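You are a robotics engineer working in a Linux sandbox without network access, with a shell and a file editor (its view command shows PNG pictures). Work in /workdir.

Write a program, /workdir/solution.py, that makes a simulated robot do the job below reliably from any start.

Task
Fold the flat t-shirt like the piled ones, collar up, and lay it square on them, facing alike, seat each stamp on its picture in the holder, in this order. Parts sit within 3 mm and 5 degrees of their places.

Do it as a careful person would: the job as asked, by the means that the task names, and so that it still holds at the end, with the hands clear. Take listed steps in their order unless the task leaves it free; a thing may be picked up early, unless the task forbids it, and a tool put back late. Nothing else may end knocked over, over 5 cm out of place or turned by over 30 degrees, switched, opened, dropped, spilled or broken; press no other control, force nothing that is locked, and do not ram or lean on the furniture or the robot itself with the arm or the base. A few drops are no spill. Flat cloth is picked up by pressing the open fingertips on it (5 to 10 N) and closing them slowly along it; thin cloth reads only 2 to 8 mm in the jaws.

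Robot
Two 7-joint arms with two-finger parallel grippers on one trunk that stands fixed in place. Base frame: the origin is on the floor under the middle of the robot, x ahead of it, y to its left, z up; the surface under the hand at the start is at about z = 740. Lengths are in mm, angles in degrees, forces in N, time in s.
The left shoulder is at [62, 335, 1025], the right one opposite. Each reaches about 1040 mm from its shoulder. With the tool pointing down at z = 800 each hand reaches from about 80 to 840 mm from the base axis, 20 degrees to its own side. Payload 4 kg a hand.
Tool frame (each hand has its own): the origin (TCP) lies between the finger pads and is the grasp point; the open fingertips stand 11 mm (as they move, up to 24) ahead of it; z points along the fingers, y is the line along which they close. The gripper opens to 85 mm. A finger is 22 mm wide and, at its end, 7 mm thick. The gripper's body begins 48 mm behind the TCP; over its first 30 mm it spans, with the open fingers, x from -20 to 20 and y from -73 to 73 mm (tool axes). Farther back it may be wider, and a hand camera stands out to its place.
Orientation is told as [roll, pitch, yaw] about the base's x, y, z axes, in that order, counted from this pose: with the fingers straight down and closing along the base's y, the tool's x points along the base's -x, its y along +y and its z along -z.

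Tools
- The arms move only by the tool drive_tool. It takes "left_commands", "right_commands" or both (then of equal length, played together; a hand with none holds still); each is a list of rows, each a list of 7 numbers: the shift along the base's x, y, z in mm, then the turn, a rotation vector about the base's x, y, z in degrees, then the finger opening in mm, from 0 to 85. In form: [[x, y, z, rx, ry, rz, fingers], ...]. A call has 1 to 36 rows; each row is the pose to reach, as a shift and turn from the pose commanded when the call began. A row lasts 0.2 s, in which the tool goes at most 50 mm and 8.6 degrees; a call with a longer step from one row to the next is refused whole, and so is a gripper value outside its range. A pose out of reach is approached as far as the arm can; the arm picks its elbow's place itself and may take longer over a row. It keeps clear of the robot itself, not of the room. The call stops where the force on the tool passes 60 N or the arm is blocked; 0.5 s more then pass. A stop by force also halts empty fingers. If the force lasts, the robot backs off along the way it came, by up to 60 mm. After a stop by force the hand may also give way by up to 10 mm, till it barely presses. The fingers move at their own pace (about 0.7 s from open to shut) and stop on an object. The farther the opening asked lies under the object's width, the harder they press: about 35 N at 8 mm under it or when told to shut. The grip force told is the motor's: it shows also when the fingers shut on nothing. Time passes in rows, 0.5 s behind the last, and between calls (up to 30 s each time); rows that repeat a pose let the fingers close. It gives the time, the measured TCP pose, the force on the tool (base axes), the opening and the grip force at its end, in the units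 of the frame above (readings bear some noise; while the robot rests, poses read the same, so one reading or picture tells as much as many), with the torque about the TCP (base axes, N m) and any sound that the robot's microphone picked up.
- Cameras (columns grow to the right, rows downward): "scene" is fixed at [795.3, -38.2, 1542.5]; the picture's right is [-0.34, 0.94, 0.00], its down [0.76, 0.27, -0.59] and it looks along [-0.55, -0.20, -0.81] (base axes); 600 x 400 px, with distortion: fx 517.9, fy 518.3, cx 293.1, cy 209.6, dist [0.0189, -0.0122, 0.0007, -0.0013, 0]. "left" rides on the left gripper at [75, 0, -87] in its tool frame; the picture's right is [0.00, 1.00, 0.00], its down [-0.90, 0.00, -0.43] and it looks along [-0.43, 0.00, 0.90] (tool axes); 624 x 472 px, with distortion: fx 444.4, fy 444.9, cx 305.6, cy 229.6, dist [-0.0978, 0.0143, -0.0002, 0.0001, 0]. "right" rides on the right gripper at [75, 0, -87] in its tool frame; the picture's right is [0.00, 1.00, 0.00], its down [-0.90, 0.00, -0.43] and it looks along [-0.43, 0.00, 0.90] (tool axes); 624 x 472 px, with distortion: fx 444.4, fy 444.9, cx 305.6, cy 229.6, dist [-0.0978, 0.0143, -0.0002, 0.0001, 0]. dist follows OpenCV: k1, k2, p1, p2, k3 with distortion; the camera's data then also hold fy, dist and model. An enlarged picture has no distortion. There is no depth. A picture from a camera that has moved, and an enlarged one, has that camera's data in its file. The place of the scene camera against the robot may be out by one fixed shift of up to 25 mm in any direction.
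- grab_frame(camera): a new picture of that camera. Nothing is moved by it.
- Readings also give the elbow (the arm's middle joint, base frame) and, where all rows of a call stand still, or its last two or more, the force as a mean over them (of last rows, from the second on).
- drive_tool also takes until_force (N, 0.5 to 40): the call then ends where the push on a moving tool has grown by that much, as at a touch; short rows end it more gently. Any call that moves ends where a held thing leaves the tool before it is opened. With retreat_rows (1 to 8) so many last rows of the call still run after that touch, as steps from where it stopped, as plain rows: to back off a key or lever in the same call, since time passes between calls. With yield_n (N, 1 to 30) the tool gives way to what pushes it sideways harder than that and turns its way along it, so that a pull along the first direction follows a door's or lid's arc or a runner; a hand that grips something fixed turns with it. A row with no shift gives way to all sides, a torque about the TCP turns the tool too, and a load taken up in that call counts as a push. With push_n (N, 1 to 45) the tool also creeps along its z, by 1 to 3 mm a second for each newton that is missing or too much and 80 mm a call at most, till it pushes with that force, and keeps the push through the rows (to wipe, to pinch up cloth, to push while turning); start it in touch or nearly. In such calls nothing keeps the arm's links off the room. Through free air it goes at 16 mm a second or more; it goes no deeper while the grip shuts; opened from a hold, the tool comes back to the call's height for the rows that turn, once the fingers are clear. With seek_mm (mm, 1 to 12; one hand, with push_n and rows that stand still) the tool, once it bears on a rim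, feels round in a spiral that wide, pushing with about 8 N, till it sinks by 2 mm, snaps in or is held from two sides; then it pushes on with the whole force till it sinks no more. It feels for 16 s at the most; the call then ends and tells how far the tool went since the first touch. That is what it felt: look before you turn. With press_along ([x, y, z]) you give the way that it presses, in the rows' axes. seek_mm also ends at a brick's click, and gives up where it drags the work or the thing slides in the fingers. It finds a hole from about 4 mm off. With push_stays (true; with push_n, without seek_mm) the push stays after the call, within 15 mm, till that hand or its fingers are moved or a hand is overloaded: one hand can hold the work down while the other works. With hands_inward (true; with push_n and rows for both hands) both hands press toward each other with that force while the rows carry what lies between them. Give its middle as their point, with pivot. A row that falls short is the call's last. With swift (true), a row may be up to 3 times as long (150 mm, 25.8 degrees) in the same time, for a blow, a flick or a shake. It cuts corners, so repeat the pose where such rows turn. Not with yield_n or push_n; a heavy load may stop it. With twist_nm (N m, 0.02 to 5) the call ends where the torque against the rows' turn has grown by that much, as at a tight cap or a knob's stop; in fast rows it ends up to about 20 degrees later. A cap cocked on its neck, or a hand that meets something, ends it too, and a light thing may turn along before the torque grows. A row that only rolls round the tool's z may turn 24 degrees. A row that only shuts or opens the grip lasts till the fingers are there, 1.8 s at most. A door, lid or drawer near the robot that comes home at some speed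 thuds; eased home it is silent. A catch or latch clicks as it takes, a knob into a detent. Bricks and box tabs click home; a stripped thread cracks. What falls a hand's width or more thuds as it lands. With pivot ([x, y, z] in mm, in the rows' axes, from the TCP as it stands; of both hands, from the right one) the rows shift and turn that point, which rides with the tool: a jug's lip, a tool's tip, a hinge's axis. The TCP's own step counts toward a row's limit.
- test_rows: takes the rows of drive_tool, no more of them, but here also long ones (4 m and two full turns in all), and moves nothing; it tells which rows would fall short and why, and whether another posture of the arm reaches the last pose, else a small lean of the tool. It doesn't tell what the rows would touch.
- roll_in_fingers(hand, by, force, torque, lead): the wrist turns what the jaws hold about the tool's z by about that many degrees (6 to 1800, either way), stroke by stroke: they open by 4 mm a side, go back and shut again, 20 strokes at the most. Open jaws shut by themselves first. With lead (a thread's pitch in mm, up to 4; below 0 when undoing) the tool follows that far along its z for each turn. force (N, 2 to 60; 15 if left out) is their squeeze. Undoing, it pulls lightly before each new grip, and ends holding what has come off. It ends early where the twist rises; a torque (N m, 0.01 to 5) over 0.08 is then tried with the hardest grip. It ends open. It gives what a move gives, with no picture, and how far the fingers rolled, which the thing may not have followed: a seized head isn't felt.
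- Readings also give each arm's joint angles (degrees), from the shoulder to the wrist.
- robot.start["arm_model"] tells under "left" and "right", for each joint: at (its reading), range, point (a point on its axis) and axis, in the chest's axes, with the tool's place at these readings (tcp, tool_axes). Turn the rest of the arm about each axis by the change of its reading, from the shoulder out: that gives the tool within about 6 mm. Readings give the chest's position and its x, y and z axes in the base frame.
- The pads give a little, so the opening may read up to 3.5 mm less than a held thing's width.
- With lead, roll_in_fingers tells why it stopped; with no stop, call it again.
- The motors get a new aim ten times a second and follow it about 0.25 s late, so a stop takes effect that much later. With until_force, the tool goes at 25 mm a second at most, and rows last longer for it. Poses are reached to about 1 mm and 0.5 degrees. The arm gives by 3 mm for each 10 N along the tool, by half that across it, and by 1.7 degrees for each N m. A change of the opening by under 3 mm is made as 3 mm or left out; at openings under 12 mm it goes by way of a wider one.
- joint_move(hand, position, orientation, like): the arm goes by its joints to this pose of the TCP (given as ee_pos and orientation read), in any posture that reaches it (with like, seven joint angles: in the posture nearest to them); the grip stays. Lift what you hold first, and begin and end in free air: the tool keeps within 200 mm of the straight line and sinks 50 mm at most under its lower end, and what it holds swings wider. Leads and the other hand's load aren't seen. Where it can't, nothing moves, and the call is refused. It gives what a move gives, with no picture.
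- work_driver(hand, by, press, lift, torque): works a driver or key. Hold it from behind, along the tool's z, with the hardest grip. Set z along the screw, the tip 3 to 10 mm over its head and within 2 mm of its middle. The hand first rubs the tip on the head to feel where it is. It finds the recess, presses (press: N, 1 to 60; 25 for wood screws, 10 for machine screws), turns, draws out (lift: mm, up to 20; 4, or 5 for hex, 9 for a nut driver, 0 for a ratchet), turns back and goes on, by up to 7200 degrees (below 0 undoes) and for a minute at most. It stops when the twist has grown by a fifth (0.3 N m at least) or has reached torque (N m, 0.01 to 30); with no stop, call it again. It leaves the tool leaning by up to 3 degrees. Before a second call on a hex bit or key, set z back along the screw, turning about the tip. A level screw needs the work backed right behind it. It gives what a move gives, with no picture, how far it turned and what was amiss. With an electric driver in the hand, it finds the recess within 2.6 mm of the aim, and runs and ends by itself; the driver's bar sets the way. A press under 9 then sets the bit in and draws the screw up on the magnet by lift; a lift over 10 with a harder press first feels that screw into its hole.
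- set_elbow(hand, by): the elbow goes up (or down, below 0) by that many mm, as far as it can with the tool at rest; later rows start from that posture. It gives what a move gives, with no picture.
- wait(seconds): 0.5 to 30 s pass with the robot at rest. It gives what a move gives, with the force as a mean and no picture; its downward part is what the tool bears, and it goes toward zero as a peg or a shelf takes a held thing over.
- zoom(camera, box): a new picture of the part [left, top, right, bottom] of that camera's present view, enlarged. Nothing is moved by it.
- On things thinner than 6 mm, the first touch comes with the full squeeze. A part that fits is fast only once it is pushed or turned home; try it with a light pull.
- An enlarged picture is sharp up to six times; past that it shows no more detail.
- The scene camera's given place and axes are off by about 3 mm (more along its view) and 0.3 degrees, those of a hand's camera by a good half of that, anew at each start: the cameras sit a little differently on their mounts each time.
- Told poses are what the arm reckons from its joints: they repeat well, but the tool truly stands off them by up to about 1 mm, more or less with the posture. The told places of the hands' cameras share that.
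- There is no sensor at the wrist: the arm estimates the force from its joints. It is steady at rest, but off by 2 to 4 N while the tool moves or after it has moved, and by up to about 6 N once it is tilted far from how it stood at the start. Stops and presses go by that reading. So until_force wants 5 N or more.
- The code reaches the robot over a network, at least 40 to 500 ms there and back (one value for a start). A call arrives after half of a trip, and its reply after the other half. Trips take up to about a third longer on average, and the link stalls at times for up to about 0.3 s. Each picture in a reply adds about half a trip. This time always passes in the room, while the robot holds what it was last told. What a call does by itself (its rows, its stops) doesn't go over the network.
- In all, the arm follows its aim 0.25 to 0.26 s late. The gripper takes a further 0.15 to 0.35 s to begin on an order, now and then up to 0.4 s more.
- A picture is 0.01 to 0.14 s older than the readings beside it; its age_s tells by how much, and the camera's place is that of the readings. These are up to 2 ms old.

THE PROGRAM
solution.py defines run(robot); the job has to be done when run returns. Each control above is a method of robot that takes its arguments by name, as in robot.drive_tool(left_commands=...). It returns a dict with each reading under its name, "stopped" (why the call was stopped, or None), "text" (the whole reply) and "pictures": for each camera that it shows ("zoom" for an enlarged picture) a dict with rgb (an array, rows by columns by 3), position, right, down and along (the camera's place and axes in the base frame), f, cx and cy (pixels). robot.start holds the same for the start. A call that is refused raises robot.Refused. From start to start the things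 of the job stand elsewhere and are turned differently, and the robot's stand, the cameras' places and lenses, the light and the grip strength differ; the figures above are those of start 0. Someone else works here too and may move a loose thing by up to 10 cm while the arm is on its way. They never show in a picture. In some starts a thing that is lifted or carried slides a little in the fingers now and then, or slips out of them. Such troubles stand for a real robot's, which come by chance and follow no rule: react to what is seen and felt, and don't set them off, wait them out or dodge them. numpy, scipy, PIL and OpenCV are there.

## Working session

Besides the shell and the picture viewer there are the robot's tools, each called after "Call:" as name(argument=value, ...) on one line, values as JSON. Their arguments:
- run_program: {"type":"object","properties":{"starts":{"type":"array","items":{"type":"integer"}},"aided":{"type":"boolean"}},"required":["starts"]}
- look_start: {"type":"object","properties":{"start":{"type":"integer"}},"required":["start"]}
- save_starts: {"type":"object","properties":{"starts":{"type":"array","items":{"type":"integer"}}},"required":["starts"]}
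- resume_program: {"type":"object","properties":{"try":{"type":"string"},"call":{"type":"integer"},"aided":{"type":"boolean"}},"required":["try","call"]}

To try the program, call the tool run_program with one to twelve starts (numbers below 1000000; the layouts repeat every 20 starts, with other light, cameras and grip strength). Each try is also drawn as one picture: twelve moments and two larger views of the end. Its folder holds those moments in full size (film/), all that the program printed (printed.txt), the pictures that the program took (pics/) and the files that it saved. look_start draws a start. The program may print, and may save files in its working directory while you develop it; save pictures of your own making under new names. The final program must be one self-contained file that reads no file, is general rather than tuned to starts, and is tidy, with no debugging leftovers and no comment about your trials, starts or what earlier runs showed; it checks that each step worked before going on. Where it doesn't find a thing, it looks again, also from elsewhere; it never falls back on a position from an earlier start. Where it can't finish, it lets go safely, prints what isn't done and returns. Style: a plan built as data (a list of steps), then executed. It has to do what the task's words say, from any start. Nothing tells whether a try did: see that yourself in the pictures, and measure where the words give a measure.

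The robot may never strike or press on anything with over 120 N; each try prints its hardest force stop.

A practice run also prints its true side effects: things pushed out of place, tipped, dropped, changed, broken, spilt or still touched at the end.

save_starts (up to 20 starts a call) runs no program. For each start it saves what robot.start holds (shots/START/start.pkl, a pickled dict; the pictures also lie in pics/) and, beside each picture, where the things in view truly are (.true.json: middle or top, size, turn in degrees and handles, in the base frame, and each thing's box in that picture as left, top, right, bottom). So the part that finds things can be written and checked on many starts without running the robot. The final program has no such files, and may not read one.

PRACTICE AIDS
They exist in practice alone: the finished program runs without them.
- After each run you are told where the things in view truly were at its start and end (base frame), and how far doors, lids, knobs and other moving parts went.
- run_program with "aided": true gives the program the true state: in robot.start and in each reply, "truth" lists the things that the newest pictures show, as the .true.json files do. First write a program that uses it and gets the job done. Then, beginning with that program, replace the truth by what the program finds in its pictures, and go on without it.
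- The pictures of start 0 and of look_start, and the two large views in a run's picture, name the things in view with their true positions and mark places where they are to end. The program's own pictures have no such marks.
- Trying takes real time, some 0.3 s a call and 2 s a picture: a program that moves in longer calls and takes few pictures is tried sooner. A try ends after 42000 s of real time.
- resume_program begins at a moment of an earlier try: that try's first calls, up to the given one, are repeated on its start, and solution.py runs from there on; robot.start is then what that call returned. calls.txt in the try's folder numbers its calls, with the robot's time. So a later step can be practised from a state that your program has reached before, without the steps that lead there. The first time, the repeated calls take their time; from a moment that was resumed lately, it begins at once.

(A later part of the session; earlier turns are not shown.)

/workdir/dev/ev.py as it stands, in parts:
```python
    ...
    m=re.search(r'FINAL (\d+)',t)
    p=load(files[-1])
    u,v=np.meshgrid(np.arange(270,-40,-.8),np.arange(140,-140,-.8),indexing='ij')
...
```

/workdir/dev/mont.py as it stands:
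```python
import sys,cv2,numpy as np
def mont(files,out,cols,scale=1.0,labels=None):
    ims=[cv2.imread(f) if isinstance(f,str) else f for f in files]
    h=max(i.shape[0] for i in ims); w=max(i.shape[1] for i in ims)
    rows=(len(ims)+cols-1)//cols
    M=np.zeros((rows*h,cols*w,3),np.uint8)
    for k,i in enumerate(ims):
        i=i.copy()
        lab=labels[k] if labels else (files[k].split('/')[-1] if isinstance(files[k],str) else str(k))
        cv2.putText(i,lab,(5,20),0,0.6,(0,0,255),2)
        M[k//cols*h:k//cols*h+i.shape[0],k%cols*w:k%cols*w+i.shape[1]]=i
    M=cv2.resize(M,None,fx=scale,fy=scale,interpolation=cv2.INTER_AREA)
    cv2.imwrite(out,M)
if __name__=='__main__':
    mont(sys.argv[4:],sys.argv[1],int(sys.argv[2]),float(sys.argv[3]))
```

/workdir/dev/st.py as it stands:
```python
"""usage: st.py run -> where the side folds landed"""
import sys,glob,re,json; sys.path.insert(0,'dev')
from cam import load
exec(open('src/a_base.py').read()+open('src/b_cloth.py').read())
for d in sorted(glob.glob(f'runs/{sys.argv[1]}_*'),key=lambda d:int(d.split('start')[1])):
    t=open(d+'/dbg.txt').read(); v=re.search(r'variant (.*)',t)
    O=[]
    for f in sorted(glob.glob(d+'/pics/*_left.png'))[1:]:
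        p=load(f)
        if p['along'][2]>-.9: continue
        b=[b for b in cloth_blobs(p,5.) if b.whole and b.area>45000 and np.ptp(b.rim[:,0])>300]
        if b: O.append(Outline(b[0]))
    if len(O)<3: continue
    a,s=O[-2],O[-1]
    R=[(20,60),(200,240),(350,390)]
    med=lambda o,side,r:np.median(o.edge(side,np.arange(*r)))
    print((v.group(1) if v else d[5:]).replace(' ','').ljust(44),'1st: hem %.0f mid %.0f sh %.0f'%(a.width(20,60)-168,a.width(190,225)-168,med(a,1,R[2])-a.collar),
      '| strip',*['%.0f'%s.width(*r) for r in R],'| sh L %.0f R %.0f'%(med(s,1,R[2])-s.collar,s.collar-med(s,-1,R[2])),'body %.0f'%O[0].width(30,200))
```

Call:
run_program(starts=[12,14,17,19,9,6,3,0,11,7,1,2], aided=true)

```text
start 12: the program ran to its end; ended at 138 s after 60 calls; force stops 0; side effects: none; picture: runs/018_start12/film.png
truly, at the start (base frame, mm): stamped yellow t-shirt middle [512.0, 135.0, 742.0], its own corners (two of the hem, then the upper outer ends) [[293.0, 317.0, 742.0], [270.0, -15.0, 742.0], [609.0, -125.0, 743.0], [644.0, 378.0, 743.0]], the middle of its top edge [714.0, 121.0, 742.0], 100% lying open; wooden coffee stamp middle [267.0, -190.0, 749.0], turned -83.0 degrees; wooden cup stamp middle [365.0, -167.0, 749.0], turned -82.0 degrees; wooden steam stamp middle [444.0, -188.0, 749.0], turned -104.0 degrees; folded yellow t-shirt middle [363.0, -362.0, 771.0], turned -90.0 degrees; blue stamp holder middle [560.0, -350.0, 747.0], turned -90.0 degrees; folded yellow t-shirt middle [373.0, -359.0, 750.0], turned -93.0 degrees; brown ink cube middle [670.0, -400.0, 749.0], turned -90.0 degrees
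truly, at the end (base frame, mm): stamped yellow t-shirt middle [360.0, -366.0, 792.0], its own corners (two of the hem, then the upper outer ends) [[450.0, -241.0, 757.0], [469.0, -452.0, 788.0], [405.0, -361.0, 787.0], [406.0, -349.0, 793.0]], the middle of its top edge [471.0, -382.0, 785.0], 31% lying open; wooden coffee stamp middle [267.0, -190.0, 749.0], turned -83.0 degrees; wooden cup stamp middle [365.0, -167.0, 749.0], turned -82.0 degrees; wooden steam stamp middle [444.0, -188.0, 749.0], turned -104.0 degrees; folded yellow t-shirt middle [373.0, -359.0, 750.0], turned -93.0 degrees; folded yellow t-shirt middle [363.0, -362.0, 771.0], turned -90.0 degrees; blue stamp holder middle [560.0, -350.0, 747.0], turned -90.0 degrees; brown ink cube middle [670.0, -400.0, 749.0], turned -90.0 degrees
pile: 228 x 185 mm at 366, -363, turned -0.1 degrees
shirt: 448 x 517 mm at 503, 138, turned -3.7 degrees
shirt: 444 x 356 mm at 504, 120, turned -3.3 degrees
shirt: 443 x 215 mm at 508, 140, turned -4.5 degrees
top: 231 x 235 mm at 370, -368, turned 2.4 degrees

start 14: the program ran to its end; ended at 132 s after 58 calls; force stops 0; side effects: none; picture: runs/018_start14/film.png
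truly, at the start (base frame, mm): stamped yellow t-shirt middle [481.0, 70.0, 742.0], its own corners (two of the hem, then the upper outer ends) [[249.0, 237.0, 742.0], [250.0, -96.0, 742.0], [596.0, -182.0, 743.0], [596.0, 323.0, 743.0]], the middle of its top edge [684.0, 70.0, 742.0], 100% lying open; wooden coffee stamp middle [285.0, -183.0, 749.0], turned -100.0 degrees; wooden cup stamp middle [355.0, -182.0, 749.0], turned -99.0 degrees; wooden steam stamp middle [433.0, -148.0, 749.0], turned -110.0 degrees; blue stamp holder middle [560.0, -350.0, 747.0], turned -90.0 degrees; folded yellow t-shirt middle [349.0, -344.0, 771.0], turned -90.0 degrees; folded yellow t-shirt middle [359.0, -340.0, 750.0], turned -92.0 degrees; brown ink cube middle [670.0, -400.0, 749.0], turned -90.0 degrees
truly, at the end (base frame, mm): stamped yellow t-shirt middle [349.0, -343.0, 793.0], its own corners (two of the hem, then the upper outer ends) [[443.0, -298.0, 791.0], [449.0, -393.0, 790.0], [398.0, -321.0, 798.0], [409.0, -322.0, 791.0]], the middle of its top edge [462.0, -356.0, 786.0], 30% lying open; wooden coffee stamp middle [285.0, -183.0, 749.0], turned -100.0 degrees; wooden cup stamp middle [355.0, -182.0, 749.0], turned -99.0 degrees; wooden steam stamp middle [433.0, -148.0, 749.0], turned -110.0 degrees; folded yellow t-shirt middle [359.0, -340.0, 750.0], turned -92.0 degrees; folded yellow t-shirt middle [349.0, -344.0, 771.0], turned -90.0 degrees; brown ink cube middle [670.0, -400.0, 749.0], turned -90.0 degrees; blue stamp holder middle [560.0, -350.0, 747.0], turned -90.0 degrees
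pile: 227 x 183 mm at 353, -342, turned 0.4 degrees
shirt: 448 x 516 mm at 472, 70, turned 0.2 degrees
shirt: 443 x 349 mm at 475, 67, turned 0.9 degrees
shirt: 442 x 196 mm at 476, 92, turned 0.7 degrees
top: 236 x 227 mm at 356, -345, turned 0.6 degrees

start 17: the program ran to its end; ended at 147 s after 58 calls; force stops 0; side effects: none; picture: runs/018_start17/film.png
truly, at the start (base frame, mm): stamped yellow t-shirt middle [539.0, 114.0, 742.0], its own corners (two of the hem, then the upper outer ends) [[306.0, 279.0, 742.0], [309.0, -54.0, 742.0], [656.0, -137.0, 743.0], [652.0, 367.0, 743.0]], the middle of its top edge [742.0, 115.0, 742.0], 100% lying open; wooden coffee stamp middle [343.0, -136.0, 749.0], turned -94.0 degrees; wooden cup stamp middle [422.0, -149.0, 749.0], turned -99.0 degrees; wooden steam stamp middle [521.0, -195.0, 749.0], turned -83.0 degrees; folded yellow t-shirt middle [465.0, -352.0, 771.0], turned -91.0 degrees; folded yellow t-shirt middle [475.0, -350.0, 750.0], turned -94.0 degrees; blue stamp holder middle [660.0, -350.0, 747.0], turned -90.0 degrees; brown ink cube middle [770.0, -400.0, 749.0], turned -90.0 degrees
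truly, at the end (base frame, mm): stamped yellow t-shirt middle [470.0, -365.0, 795.0], its own corners (two of the hem, then the upper outer ends) [[582.0, -291.0, 788.0], [566.0, -407.0, 788.0], [548.0, -363.0, 787.0], [498.0, -371.0, 793.0]], the middle of its top edge [575.0, -368.0, 785.0], 29% lying open; wooden coffee stamp middle [343.0, -136.0, 749.0], turned -94.0 degrees; wooden cup stamp middle [422.0, -149.0, 749.0], turned -99.0 degrees; wooden steam stamp middle [521.0, -195.0, 749.0], turned -83.0 degrees; folded yellow t-shirt middle [475.0, -350.0, 750.0], turned -94.0 degrees; folded yellow t-shirt middle [465.0, -352.0, 771.0], turned -91.0 degrees; blue stamp holder middle [660.0, -350.0, 747.0], turned -90.0 degrees; brown ink cube middle [770.0, -400.0, 749.0], turned -90.0 degrees
pile: 220 x 182 mm at 469, -353, turned -1.1 degrees
shirt: 446 x 514 mm at 533, 117, turned 0.4 degrees
shirt: 443 x 337 mm at 537, 106, turned 0.4 degrees
shirt: 442 x 175 mm at 537, 130, turned -0.2 degrees
top: 232 x 223 mm at 481, -368, turned -6.5 degrees

start 19: the program ran to its end; ended at 135 s after 58 calls; force stops 0; side effects: none; picture: runs/018_start19/film.png
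truly, at the start (base frame, mm): stamped yellow t-shirt middle [471.0, 115.0, 742.0], its own corners (two of the hem, then the upper outer ends) [[244.0, 288.0, 742.0], [235.0, -45.0, 742.0], [578.0, -140.0, 743.0], [593.0, 364.0, 743.0]], the middle of its top edge [674.0, 109.0, 742.0], 100% lying open; wooden coffee stamp middle [253.0, -174.0, 749.0], turned -66.0 degrees; wooden cup stamp middle [338.0, -180.0, 749.0], turned -101.0 degrees; wooden steam stamp middle [414.0, -152.0, 749.0], turned -85.0 degrees; folded yellow t-shirt middle [363.0, -350.0, 771.0], turned -93.0 degrees; blue stamp holder middle [560.0, -350.0, 747.0], turned -90.0 degrees; folded yellow t-shirt middle [373.0, -350.0, 750.0], turned -95.0 degrees; brown ink cube middle [670.0, -400.0, 749.0], turned -90.0 degrees
truly, at the end (base frame, mm): stamped yellow t-shirt middle [362.0, -351.0, 795.0], its own corners (two of the hem, then the upper outer ends) [[463.0, -325.0, 791.0], [454.0, -396.0, 788.0], [427.0, -331.0, 804.0], [397.0, -327.0, 802.0]], the middle of its top edge [472.0, -360.0, 783.0], 27% lying open; wooden coffee stamp middle [253.0, -174.0, 749.0], turned -66.0 degrees; wooden cup stamp middle [338.0, -180.0, 749.0], turned -101.0 degrees; wooden steam stamp middle [414.0, -152.0, 749.0], turned -85.0 degrees; folded yellow t-shirt middle [373.0, -350.0, 750.0], turned -95.0 degrees; folded yellow t-shirt middle [363.0, -350.0, 771.0], turned -93.0 degrees; blue stamp holder middle [560.0, -350.0, 747.0], turned -90.0 degrees; brown ink cube middle [670.0, -400.0, 749.0], turned -90.0 degrees
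pile: 228 x 186 mm at 366, -351, turned -3.3 degrees
shirt: 445 x 512 mm at 462, 115, turned -1.3 degrees
shirt: 440 x 336 mm at 464, 96, turned -2.3 degrees
shirt: 441 x 170 mm at 465, 120, turned -1.4 degrees
top: 235 x 213 mm at 369, -356, turned -3.4 degrees

start 9: the program ran to its end; ended at 155 s after 60 calls; force stops 0; side effects: none; picture: runs/018_start9/film.png
truly, at the start (base frame, mm): stamped yellow t-shirt middle [481.0, 70.0, 742.0], its own corners (two of the hem, then the upper outer ends) [[249.0, 237.0, 742.0], [250.0, -96.0, 742.0], [596.0, -182.0, 743.0], [596.0, 323.0, 743.0]], the middle of its top edge [684.0, 70.0, 742.0], 100% lying open; wooden coffee stamp middle [274.0, -144.0, 749.0], turned -102.0 degrees; wooden cup stamp middle [348.0, -166.0, 749.0], turned -93.0 degrees; wooden steam stamp middle [461.0, -179.0, 749.0], turned -79.0 degrees; blue stamp holder middle [560.0, -350.0, 747.0], turned -90.0 degrees; brown ink cube middle [670.0, -400.0, 749.0], turned -90.0 degrees; folded yellow t-shirt middle [347.0, -353.0, 771.0], turned -87.0 degrees; folded yellow t-shirt middle [359.0, -347.0, 750.0], turned -89.0 degrees
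truly, at the end (base frame, mm): stamped yellow t-shirt middle [344.0, -364.0, 793.0], its own corners (two of the hem, then the upper outer ends) [[441.0, -241.0, 758.0], [452.0, -402.0, 790.0], [415.0, -354.0, 787.0], [366.0, -341.0, 789.0]], the middle of its top edge [446.0, -347.0, 789.0], 31% lying open; wooden coffee stamp middle [274.0, -144.0, 749.0], turned -102.0 degrees; wooden cup stamp middle [348.0, -166.0, 749.0], turned -93.0 degrees; wooden steam stamp middle [461.0, -179.0, 749.0], turned -79.0 degrees; folded yellow t-shirt middle [359.0, -347.0, 750.0], turned -89.0 degrees; folded yellow t-shirt middle [347.0, -353.0, 771.0], turned -87.0 degrees; brown ink cube middle [670.0, -400.0, 749.0], turned -90.0 degrees; blue stamp holder middle [560.0, -350.0, 747.0], turned -90.0 degrees
pile: 229 x 184 mm at 351, -353, turned 3.6 degrees
shirt: 446 x 514 mm at 476, 73, turned 0.1 degrees
shirt: 444 x 323 mm at 481, 69, turned -0.1 degrees
shirt: 444 x 206 mm at 482, 98, turned -2.7 degrees
top: 236 x 235 mm at 348, -364, turned 2.7 degrees

start 6: the program ran to its end; ended at 96 s after 39 calls; force stops 0; side effects: none; picture: runs/018_start6/film.png
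truly, at the start (base frame, mm): stamped yellow t-shirt middle [591.0, 140.0, 742.0], its own corners (two of the hem, then the upper outer ends) [[370.0, 320.0, 742.0], [350.0, -13.0, 742.0], [691.0, -119.0, 743.0], [720.0, 385.0, 743.0]], the middle of its top edge [794.0, 128.0, 742.0], 100% lying open; wooden coffee stamp middle [366.0, -186.0, 749.0], turned -71.0 degrees; wooden cup stamp middle [435.0, -152.0, 749.0], turned -93.0 degrees; wooden steam stamp middle [546.0, -167.0, 749.0], turned -73.0 degrees; folded yellow t-shirt middle [458.0, -348.0, 771.0], turned -89.0 degrees; folded yellow t-shirt middle [468.0, -344.0, 750.0], turned -92.0 degrees; blue stamp holder middle [660.0, -350.0, 747.0], turned -90.0 degrees; brown ink cube middle [770.0, -400.0, 749.0], turned -90.0 degrees
truly, at the end (base frame, mm): stamped yellow t-shirt middle [603.0, 142.0, 748.0], its own corners (two of the hem, then the upper outer ends) [[378.0, 207.0, 742.0], [379.0, 95.0, 742.0], [705.0, 170.0, 745.0], [685.0, 112.0, 741.0]], the middle of its top edge [800.0, 125.0, 742.0], 53% lying open; wooden coffee stamp middle [366.0, -186.0, 749.0], turned -71.0 degrees; wooden cup stamp middle [435.0, -152.0, 749.0], turned -93.0 degrees; wooden steam stamp middle [546.0, -167.0, 749.0], turned -73.0 degrees
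pile: 224 x 185 mm at 459, -351, turned 0.5 degrees
shirt: 447 x 515 mm at 584, 140, turned -3.3 degrees
shirt: 444 x 352 mm at 589, 124, turned -3.6 degrees
shirt: 439 x 191 mm at 595, 147, turned -2.7 degrees
not done: fold a move ended early: a hand fell short of its aim

start 3: the program ran to its end; ended at 93 s after 39 calls; force stops 0; side effects: none; picture: runs/018_start3/film.png
truly, at the start (base frame, mm): stamped yellow t-shirt middle [618.0, 115.0, 742.0], its own corners (two of the hem, then the upper outer ends) [[382.0, 276.0, 742.0], [391.0, -57.0, 742.0], [739.0, -134.0, 742.0], [726.0, 370.0, 743.0]], the middle of its top edge [821.0, 120.0, 742.0], 100% lying open; wooden coffee stamp middle [372.0, -184.0, 749.0], turned -123.0 degrees; wooden cup stamp middle [460.0, -173.0, 749.0], turned -107.0 degrees; wooden steam stamp middle [550.0, -175.0, 749.0], turned -62.0 degrees; folded yellow t-shirt middle [465.0, -355.0, 771.0], turned -89.0 degrees; folded yellow t-shirt middle [475.0, -351.0, 750.0], turned -91.0 degrees; blue stamp holder middle [660.0, -350.0, 747.0], turned -90.0 degrees; brown ink cube middle [770.0, -400.0, 749.0], turned -90.0 degrees
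truly, at the end (base frame, mm): stamped yellow t-shirt middle [626.0, 133.0, 747.0], its own corners (two of the hem, then the upper outer ends) [[402.0, 164.0, 742.0], [398.0, 90.0, 741.0], [734.0, 178.0, 745.0], [734.0, 113.0, 741.0]], the middle of its top edge [826.0, 128.0, 742.0], 53% lying open; wooden coffee stamp middle [372.0, -184.0, 749.0], turned -123.0 degrees; wooden cup stamp middle [460.0, -173.0, 749.0], turned -107.0 degrees; wooden steam stamp middle [550.0, -175.0, 749.0], turned -62.0 degrees; blue stamp holder middle [660.0, -350.0, 747.0], turned -90.0 degrees; folded yellow t-shirt middle [465.0, -355.0, 771.0], turned -89.0 degrees; folded yellow t-shirt middle [475.0, -351.0, 750.0], turned -91.0 degrees
pile: 223 x 184 mm at 466, -354, turned 1.4 degrees
shirt: 447 x 515 mm at 610, 115, turned 1.6 degrees
shirt: 443 x 346 mm at 615, 107, turned -0.1 degrees
shirt: 442 x 203 mm at 617, 127, turned -0.1 degrees
not done: fold a move ended early: a hand fell short of its aim

start 0: the program ran to its end; ended at 157 s after 60 calls; force stops 0; side effects: none; picture: runs/018_start0/film.png
truly, at the start (base frame, mm): stamped yellow t-shirt middle [465.0, 134.0, 742.0], its own corners (two of the hem, then the upper outer ends) [[227.0, 291.0, 742.0], [240.0, -41.0, 742.0], [590.0, -113.0, 743.0], [569.0, 391.0, 743.0]], the middle of its top edge [668.0, 143.0, 742.0], 100% lying open; wooden coffee stamp middle [284.0, -156.0, 749.0], turned -69.0 degrees; wooden cup stamp middle [356.0, -164.0, 749.0], turned -75.0 degrees; wooden steam stamp middle [457.0, -136.0, 749.0], turned -107.0 degrees; folded yellow t-shirt middle [352.0, -352.0, 771.0], turned -93.0 degrees; blue stamp holder middle [560.0, -350.0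, 747.0], turned -90.0 degrees; folded yellow t-shirt middle [362.0, -353.0, 750.0], turned -96.0 degrees; brown ink cube middle [670.0, -400.0, 749.0], turned -90.0 degrees
truly, at the end (base frame, mm): stamped yellow t-shirt middle [352.0, -352.0, 795.0], its own corners (two of the hem, then the upper outer ends) [[450.0, -312.0, 788.0], [448.0, -410.0, 787.0], [401.0, -303.0, 804.0], [394.0, -371.0, 786.0]], the middle of its top edge [462.0, -363.0, 783.0], 28% lying open; wooden coffee stamp middle [284.0, -156.0, 749.0], turned -69.0 degrees; wooden cup stamp middle [356.0, -164.0, 749.0], turned -75.0 degrees; wooden steam stamp middle [457.0, -136.0, 749.0], turned -107.0 degrees; folded yellow t-shirt middle [362.0, -353.0, 750.0], turned -96.0 degrees; folded yellow t-shirt middle [352.0, -352.0, 771.0], turned -93.0 degrees; blue stamp holder middle [560.0, -350.0, 747.0], turned -90.0 degrees; brown ink cube middle [670.0, -400.0, 749.0], turned -90.0 degrees
pile: 229 x 186 mm at 358, -351, turned -3.7 degrees
shirt: 445 x 512 mm at 457, 137, turned 2.4 degrees
shirt: 442 x 336 mm at 458, 123, turned 1.9 degrees
shirt: 441 x 177 mm at 457, 151, turned 2.6 degrees
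top: 238 x 211 mm at 362, -352, turned -2.5 degrees

start 11: the program ran to its end; ended at 131 s after 62 calls; force stops 0; side effects: none; picture: runs/018_start11/film.png
truly, at the start (base frame, mm): stamped yellow t-shirt middle [481.0, 20.0, 742.0], its own corners (two of the hem, then the upper outer ends) [[249.0, 187.0, 742.0], [250.0, -146.0, 742.0], [596.0, -232.0, 743.0], [596.0, 273.0, 743.0]], the middle of its top edge [684.0, 20.0, 742.0], 100% lying open; wooden coffee stamp middle [288.0, -182.0, 749.0], turned -112.0 degrees; wooden cup stamp middle [368.0, -222.0, 749.0], turned -92.0 degrees; wooden steam stamp middle [451.0, -185.0, 749.0], turned -74.0 degrees; folded yellow t-shirt middle [355.0, -395.0, 771.0], turned -93.0 degrees; folded yellow t-shirt middle [365.0, -395.0, 750.0], turned -96.0 degrees; blue stamp holder middle [560.0, -400.0, 747.0], turned -90.0 degrees; brown ink cube middle [670.0, -450.0, 749.0], turned -90.0 degrees
truly, at the end (base frame, mm): stamped yellow t-shirt middle [353.0, -394.0, 796.0], its own corners (two of the hem, then the upper outer ends) [[458.0, -366.0, 792.0], [447.0, -429.0, 788.0], [404.0, -345.0, 802.0], [373.0, -356.0, 805.0]], the middle of its top edge [464.0, -397.0, 788.0], 25% lying open; wooden coffee stamp middle [288.0, -182.0, 749.0], turned -112.0 degrees; wooden cup stamp middle [368.0, -222.0, 749.0], turned -92.0 degrees; wooden steam stamp middle [451.0, -185.0, 749.0], turned -74.0 degrees; folded yellow t-shirt middle [365.0, -395.0, 750.0], turned -96.0 degrees; folded yellow t-shirt middle [355.0, -395.0, 771.0], turned -93.0 degrees; blue stamp holder middle [560.0, -400.0, 747.0], turned -90.0 degrees; brown ink cube middle [670.0, -450.0, 749.0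], turned -90.0 degrees
pile: 224 x 184 mm at 358, -394, turned -3.8 degrees
shirt: 445 x 514 mm at 473, 21, turned -0.3 degrees
shirt: 439 x 340 mm at 475, 6, turned -0.8 degrees
shirt: 441 x 167 mm at 474, 28, turned -0.1 degrees
top: 236 x 197 mm at 363, -397, turned -3.8 degrees

start 7: the program ran to its end; ended at 151 s after 58 calls; force stops 0; side effects: none; picture: runs/018_start7/film.png
truly, at the start (base frame, mm): stamped yellow t-shirt middle [516.0, 130.0, 742.0], its own corners (two of the hem, then the upper outer ends) [[276.0, 283.0, 742.0], [294.0, -49.0, 742.0], [644.0, -116.0, 743.0], [617.0, 388.0, 743.0]], the middle of its top edge [719.0, 141.0, 742.0], 100% lying open; wooden coffee stamp middle [324.0, -187.0, 749.0], turned -81.0 degrees; wooden cup stamp middle [393.0, -164.0, 749.0], turned -81.0 degrees; wooden steam stamp middle [477.0, -127.0, 749.0], turned -92.0 degrees; folded yellow t-shirt middle [390.0, -349.0, 771.0], turned -88.0 degrees; blue stamp holder middle [610.0, -350.0, 747.0], turned -90.0 degrees; folded yellow t-shirt middle [400.0, -344.0, 750.0], turned -91.0 degrees; brown ink cube middle [720.0, -400.0, 749.0], turned -90.0 degrees
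truly, at the end (base frame, mm): stamped yellow t-shirt middle [393.0, -352.0, 793.0], its own corners (two of the hem, then the upper outer ends) [[490.0, -280.0, 788.0], [498.0, -383.0, 789.0], [462.0, -332.0, 787.0], [435.0, -351.0, 788.0]], the middle of its top edge [498.0, -345.0, 786.0], 29% lying open; wooden coffee stamp middle [324.0, -187.0, 749.0], turned -81.0 degrees; wooden cup stamp middle [393.0, -164.0, 749.0], turned -81.0 degrees; wooden steam stamp middle [477.0, -127.0, 749.0], turned -92.0 degrees; folded yellow t-shirt middle [400.0, -344.0, 750.0], turned -91.0 degrees; folded yellow t-shirt middle [390.0, -349.0, 771.0], turned -88.0 degrees; brown ink cube middle [720.0, -400.0, 749.0], turned -90.0 degrees; blue stamp holder middle [610.0, -350.0, 747.0], turned -90.0 degrees
pile: 226 x 184 mm at 396, -349, turned 1.8 degrees
shirt: 446 x 515 mm at 510, 132, turned 3.2 degrees
shirt: 439 x 326 mm at 515, 127, turned 3.3 degrees
shirt: 443 x 186 mm at 515, 154, turned 1.6 degrees
top: 233 x 232 mm at 403, -354, turned 3.9 degrees

start 1: the program ran to its end; ended at 144 s after 58 calls; force stops 0; side effects: none; picture: runs/018_start1/film.png
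truly, at the start (base frame, mm): stamped yellow t-shirt middle [474.0, 112.0, 742.0], its own corners (two of the hem, then the upper outer ends) [[244.0, 280.0, 742.0], [241.0, -52.0, 742.0], [587.0, -141.0, 743.0], [591.0, 363.0, 743.0]], the middle of its top edge [677.0, 110.0, 742.0], 100% lying open; wooden coffee stamp middle [253.0, -170.0, 749.0], turned -78.0 degrees; wooden cup stamp middle [351.0, -132.0, 749.0], turned -97.0 degrees; wooden steam stamp middle [457.0, -132.0, 749.0], turned -97.0 degrees; blue stamp holder middle [560.0, -350.0, 747.0], turned -90.0 degrees; folded yellow t-shirt middle [344.0, -342.0, 771.0], turned -89.0 degrees; folded yellow t-shirt middle [354.0, -338.0, 750.0], turned -92.0 degrees; brown ink cube middle [670.0, -400.0, 749.0], turned -90.0 degrees
truly, at the end (base frame, mm): stamped yellow t-shirt middle [335.0, -341.0, 795.0], its own corners (two of the hem, then the upper outer ends) [[435.0, -305.0, 788.0], [436.0, -371.0, 791.0], [384.0, -301.0, 795.0], [380.0, -363.0, 789.0]], the middle of its top edge [443.0, -334.0, 786.0], 26% lying open; wooden coffee stamp middle [253.0, -170.0, 749.0], turned -78.0 degrees; wooden cup stamp middle [351.0, -132.0, 749.0], turned -97.0 degrees; wooden steam stamp middle [457.0, -132.0, 749.0], turned -97.0 degrees; folded yellow t-shirt middle [354.0, -338.0, 750.0], turned -92.0 degrees; folded yellow t-shirt middle [344.0, -342.0, 771.0], turned -89.0 degrees; brown ink cube middle [670.0, -400.0, 749.0], turned -90.0 degrees; blue stamp holder middle [560.0, -350.0, 747.0], turned -90.0 degrees
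pile: 227 x 183 mm at 345, -341, turned 1.1 degrees
shirt: 447 x 515 mm at 468, 111, turned -0.4 degrees
shirt: 444 x 333 mm at 471, 93, turned -0.8 degrees
shirt: 440 x 176 mm at 474, 115, turned -2.6 degrees
top: 239 x 200 mm at 340, -343, turned 3.1 degrees

start 2: the program ran to its end; ended at 150 s after 60 calls; force stops 0; side effects: none; picture: runs/018_start2/film.png
truly, at the start (base frame, mm): stamped yellow t-shirt middle [481.0, 70.0, 742.0], its own corners (two of the hem, then the upper outer ends) [[249.0, 237.0, 742.0], [250.0, -96.0, 742.0], [596.0, -182.0, 743.0], [596.0, 323.0, 743.0]], the middle of its top edge [684.0, 70.0, 742.0], 100% lying open; wooden coffee stamp middle [276.0, -163.0, 749.0], turned -91.0 degrees; wooden cup stamp middle [361.0, -182.0, 749.0], turned -90.0 degrees; wooden steam stamp middle [466.0, -166.0, 749.0], turned -100.0 degrees; folded yellow t-shirt middle [359.0, -340.0, 771.0], turned -97.0 degrees; blue stamp holder middle [560.0, -350.0, 747.0], turned -90.0 degrees; folded yellow t-shirt middle [369.0, -344.0, 750.0], turned -100.0 degrees; brown ink cube middle [670.0, -400.0, 749.0], turned -90.0 degrees
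truly, at the end (base frame, mm): stamped yellow t-shirt middle [358.0, -333.0, 793.0], its own corners (two of the hem, then the upper outer ends) [[478.0, -282.0, 794.0], [452.0, -394.0, 790.0], [414.0, -301.0, 797.0], [387.0, -381.0, 790.0]], the middle of its top edge [469.0, -333.0, 787.0], 28% lying open; wooden coffee stamp middle [276.0, -163.0, 749.0], turned -91.0 degrees; wooden cup stamp middle [361.0, -182.0, 749.0], turned -90.0 degrees; wooden steam stamp middle [466.0, -166.0, 749.0], turned -100.0 degrees; folded yellow t-shirt middle [369.0, -344.0, 750.0], turned -100.0 degrees; folded yellow t-shirt middle [359.0, -340.0, 771.0], turned -97.0 degrees; blue stamp holder middle [560.0, -350.0, 747.0], turned -90.0 degrees; brown ink cube middle [670.0, -400.0, 749.0], turned -90.0 degrees
pile: 226 x 184 mm at 363, -336, turned -7.5 degrees
shirt: 442 x 510 mm at 475, 68, turned 0.1 degrees
shirt: 443 x 312 mm at 481, 61, turned 0.1 degrees
shirt: 440 x 179 mm at 481, 88, turned -0.8 degrees
top: 235 x 214 mm at 368, -332, turned -6.6 degrees
```

```bash
cd /workdir; sed -i 's/p=load(files\[-1\])/p=load(files[-2] if "TRUTH" in t else files[-1])/' dev/ev.py && python3 dev/ev.py 018; python3 dev/st.py 018; for s in 12 14 17 19 9 6 3 0 11 7 1 2; do echo "$s $(grep variant runs/018_start$s/dbg.txt | tail -c 5)"; grep TRUTH runs/018_start$s/dbg.txt | tr -d ' ' | cut -c6-; done; tail -3 runs/018_start6/dbg.txt
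```

```text
0(24,36,15,4,2,4,2,4,'C')                    1st: hem 72 mid 75 sh 80 | strip 173 173 175 | sh L 87 R 88 body 328
1(20,30,10,3,2,4,2,4,'C')                    1st: hem 68 mid 70 sh 80 | strip 173 173 173 | sh L 85 R 89 body 329
2(20,30,10,3,2,4,2,4,'E')                    1st: hem 47 mid 50 sh 66 | strip 178 171 167 | sh L 68 R 100 body 328
3(24,36,15,4,2,4,2,4,'B')                    1st: hem 87 mid 87 sh 81 | strip 190 190 188 | sh L 101 R 86 body 330
6(24,36,15,4,2,4,2,4,'A')                    1st: hem 91 mid 92 sh 87 | strip 189 184 175 | sh L 97 R 78 body 330
7(24,36,15,4,2,4,2,4,'E')                    1st: hem 63 mid 64 sh 88 | strip 180 183 184 | sh L 89 R 95 body 329
9(24,32,12,4,2,4,2,4,'E')                    1st: hem 58 mid 61 sh 79 | strip 203 197 192 | sh L 84 R 109 body 330
11(24,36,15,4,2,4,2,4,'D')                   1st: hem 77 mid 80 sh 82 | strip 161 161 166 | sh L 79 R 86 body 328
12(24,32,12,4,2,4,2,4,'A')                   1st: hem 83 mid 91 sh 94 | strip 205 202 198 | sh L 112 R 86 body 331
14(24,32,12,4,2,4,2,4,'B')                   1st: hem 82 mid 87 sh 81 | strip 178 193 189 | sh L 96 R 92 body 330
17(24,32,12,4,2,4,2,4,'C')                   1st: hem 70 mid 75 sh 85 | strip 171 171 168 | sh L 84 R 84 body 328
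19(24,32,12,4,2,4,2,4,'D')                   1st: hem 79 mid 78 sh 77 | strip 167 166 166 | sh L 80 R 86 body 328
12 'A')
top770.0corners(3,59,2)(-4,-159,2)(341,-253,2)(342,-21,1)(430,-2,2)
top767.0corners(1,73,2)(1,-39,2)(343,51,5)(340,-2,1)(427,-2,2)
top820.0corners(197,121,17)(216,-90,48)(152,1,47)(153,13,53)(218,-20,45)
14 'B')
top771.0corners(4,31,2)(-1,-162,2)(345,-253,2)(334,-50,1)(431,0,2)
top765.0corners(6,38,2)(7,-37,2)(346,53,9)(331,-35,1)(432,0,2)
top820.0corners(204,42,51)(209,-53,50)(158,20,58)(169,19,51)(222,-16,46)
17 'C')
top763.0corners(-2,22,2)(-3,-161,2)(340,-252,2)(326,-50,1)(427,-4,2)
top767.0corners(-4,31,2)(6,-36,2)(358,38,5)(319,-50,1)(426,-3,2)
top816.0corners(222,64,48)(208,-52,48)(189,-8,47)(139,-17,53)(216,-13,45)
19 'D')
top762.0corners(-2,12,2)(0,-173,2)(348,-255,2)(327,-56,1)(429,0,2)
top765.0corners(2,9,2)(3,-26,1)(344,56,5)(325,30,13)(430,-1,2)
top821.0corners(208,31,51)(203,-40,48)(173,23,64)(143,26,62)(219,-3,43)
9 'E')
top766.0corners(-6,9,2)(-2,-153,2)(345,-240,3)(334,-46,1)(427,-7,2)
top763.0corners(-16,77,2)(10,-35,2)(358,30,5)(306,-47,1)(422,-4,2)
top816.0corners(211,106,18)(212,-55,50)(178,-5,47)(130,11,49)(210,0,49)
6 'A')
top764.0corners(-4,37,2)(0,-172,2)(348,-254,2)(319,-30,1)(428,0,2)
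top764.0corners(0,62,2)(6,-50,2)(328,41,5)(311,-18,1)(425,0,2)
3 'B')
top771.0corners(3,26,2)(2,-170,2)(350,-253,2)(341,-34,1)(430,2,2)
top768.0corners(6,35,2)(2,-39,1)(338,50,5)(338,-15,1)(430,0,2)
0 'C')
top764.0corners(-2,17,2)(-1,-166,3)(347,-252,2)(337,-57,1)(430,-1,2)
top765.0corners(1,28,2)(3,-23,1)(345,62,6)(331,-57,1)(428,-3,2)
top820.0corners(203,44,48)(207,-54,47)(154,50,64)(151,-18,46)(218,-6,43)
11 'D')
top760.0corners(-4,15,2)(-2,-168,2)(346,-255,2)(325,-53,1)(427,-2,2)
top766.0corners(2,0,1)(6,-16,2)(352,51,5)(326,35,14)(427,-1,2)
top821.0corners(210,34,52)(203,-29,48)(155,52,62)(125,39,65)(218,4,48)
7 'E')
top767.0corners(-3,19,2)(-4,-148,2)(340,-235,2)(327,-53,2)(426,-4,2)
top763.0corners(-6,44,2)(12,-17,2)(362,43,5)(328,-57,1)(426,-3,2)
top817.0corners(209,66,48)(214,-37,49)(179,15,47)(152,-3,48)(215,1,46)
1 'C')
top765.0corners(-1,22,2)(-2,-156,3)(342,-245,2)(334,-54,1)(429,-7,2)
top763.0corners(-1,20,2)(1,-31,1)(347,59,5)(327,-55,1)(427,0,2)
top818.0corners(205,34,48)(205,-32,51)(154,39,55)(149,-23,49)(212,5,46)
2 'E')
top768.0corners(-1,-5,2)(-3,-149,2)(342,-235,2)(338,-44,1)(428,-7,2)
top763.0corners(-14,32,2)(5,-28,1)(353,23,4)(306,-52,1)(423,3,2)
top819.0corners(220,68,54)(209,-46,50)(159,41,57)(142,-42,50)(218,16,47)
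  #find_clo t89 w651 r 501 -329 1047 F -0 -0 0 op 85.3 E 135 -285 1436 j7 4 
  #fold_ont t93 w654 l 599 307 1018 F 1 0 -0 op 60.5 E 292 453 1353 j7 -85 | r 520 -56 1017 F 0 -2 -0 op 60.5 E 261 -143 1344 j7 56 
  #pinch t96 w655 l 593 221 894 F 1 2 -1 op 60.5 E 325 432 1335 j7 -89 | r 578 58 909 F 0 0 -0 op 60.5 E 357 -64 1159 j7 49 
```

View /workdir/dev/m.jpg

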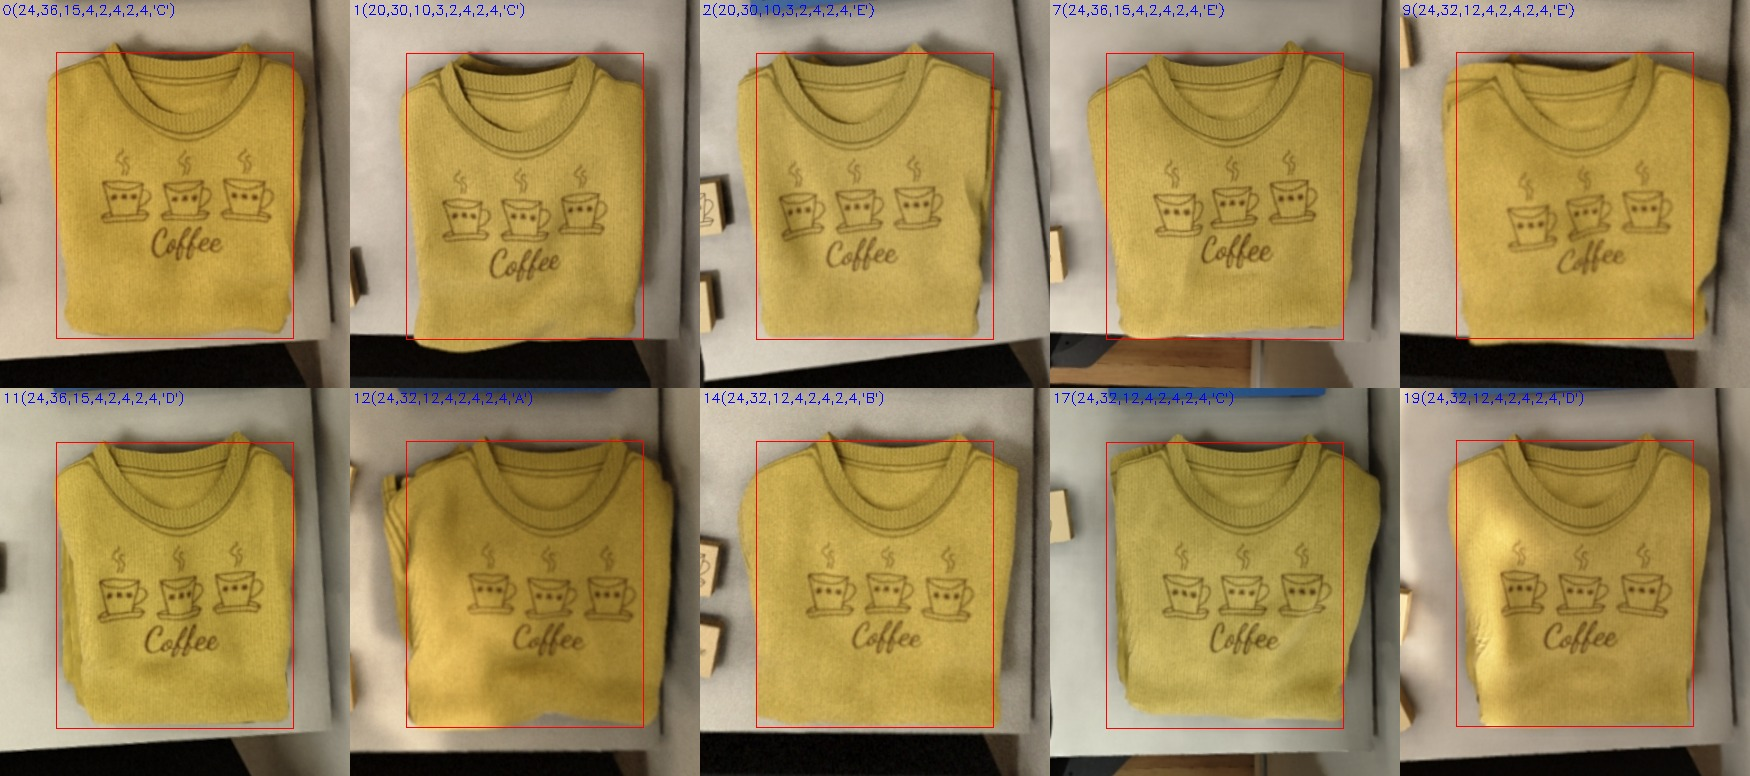

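```bash
cd /workdir && python3 dev/mont.py dev/m.jpg 5 0.62 $(for s in 0 1 17; do ls runs/018_start$s/pics/*zoom.png | head -4; ls runs/018_start$s/pics/*left.png | tail -1; done); grep -E "#fold_ont|#pinch" runs/018_start17/dbg.txt | tail -12 | cut -c1-150
```

```text
  #fold_ont t99 w766 l 533 291 1019 F 0 0 2 op 60.1 E 239 344 1405 j7 -68 | r 470 -73 1017 F -1 -2 0 op 60.3 E 213 -180 1387 j7 56 
  #pinch t102 w768 l 532 198 779 F -1 1 3 op 60.1 E 344 318 1335 j7 -58 | r 531 64 777 F -0 -2 1 op 60.3 E 306 -52 1223 j7 49 
  #pinch t103 w774 l 531 198 749 F 1 1 3 op 60.1 E 362 323 1318 j7 -54 | r 531 64 748 F 1 -1 2 op 60.3 E 311 -47 1209 j7 48 
  #pinch t114 w955 l 532 195 747 F 1 -0 8 op 4.8 E 364 324 1316 j7 -54 | r 532 65 746 F -2 -2 8 op 7.1 E 311 -46 1207 j7 48 
  #fold_ont t118 w1012 l 532 196 1012 F -1 -0 3 op 4.3 E 162 344 1433 j7 -52 | r 531 63 1007 F -1 1 0 op 6.9 E 191 -124 1367 j7 43 
  #fold_ont t123 w1078 l 619 -290 1017 F -1 0 4 op 4.3 E 256 94 1313 j7 -114 | r 619 -421 1011 F 0 -0 0 op 6.9 E 183 -324 1427 j7 107 
  #fold_ont t126 w1142 l 478 -290 866 F 0 1 2 op 4.3 E 280 91 1292 j7 -113 | r 476 -422 863 F -0 -0 1 op 6.9 E 244 -317 1403 j7 108 
  #fold_ont t129 w1194 l 397 -288 808 F -0 -1 5 op 4.1 E 311 86 1258 j7 -114 | r 394 -419 803 F 1 -1 1 op 6.9 E 306 -311 1366 j7 108 
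  #fold_ont t131 w1223 l 396 -288 808 F -0 -1 4 op 26.0 E 311 86 1258 j7 -114 | r 394 -419 803 F 0 -1 0 op 25.6 E 306 -311 1366 j7 108 
  #fold_ont t132 w1235 l 389 -287 846 F 1 0 3 op 26.0 E 296 93 1280 j7 -117 | r 387 -419 840 F -1 -1 -1 op 26.0 E 276 -312 1385 j7 107 
  #fold_ont t134 w1237 l 441 -288 975 F -0 0 2 op 26.0 E 271 109 1315 j7 -126 | r 438 -419 971 F -0 -2 1 op 25.6 E 206 -315 1419 j7 105 
  #fold_ont t137 w1239 l 479 200 1057 F 0 0 1 op 85.3 E 177 281 1426 j7 -83 | r 449 -260 1036 F -1 -2 -1 op 85.3 E 145 -295 1435 j7 64 
```

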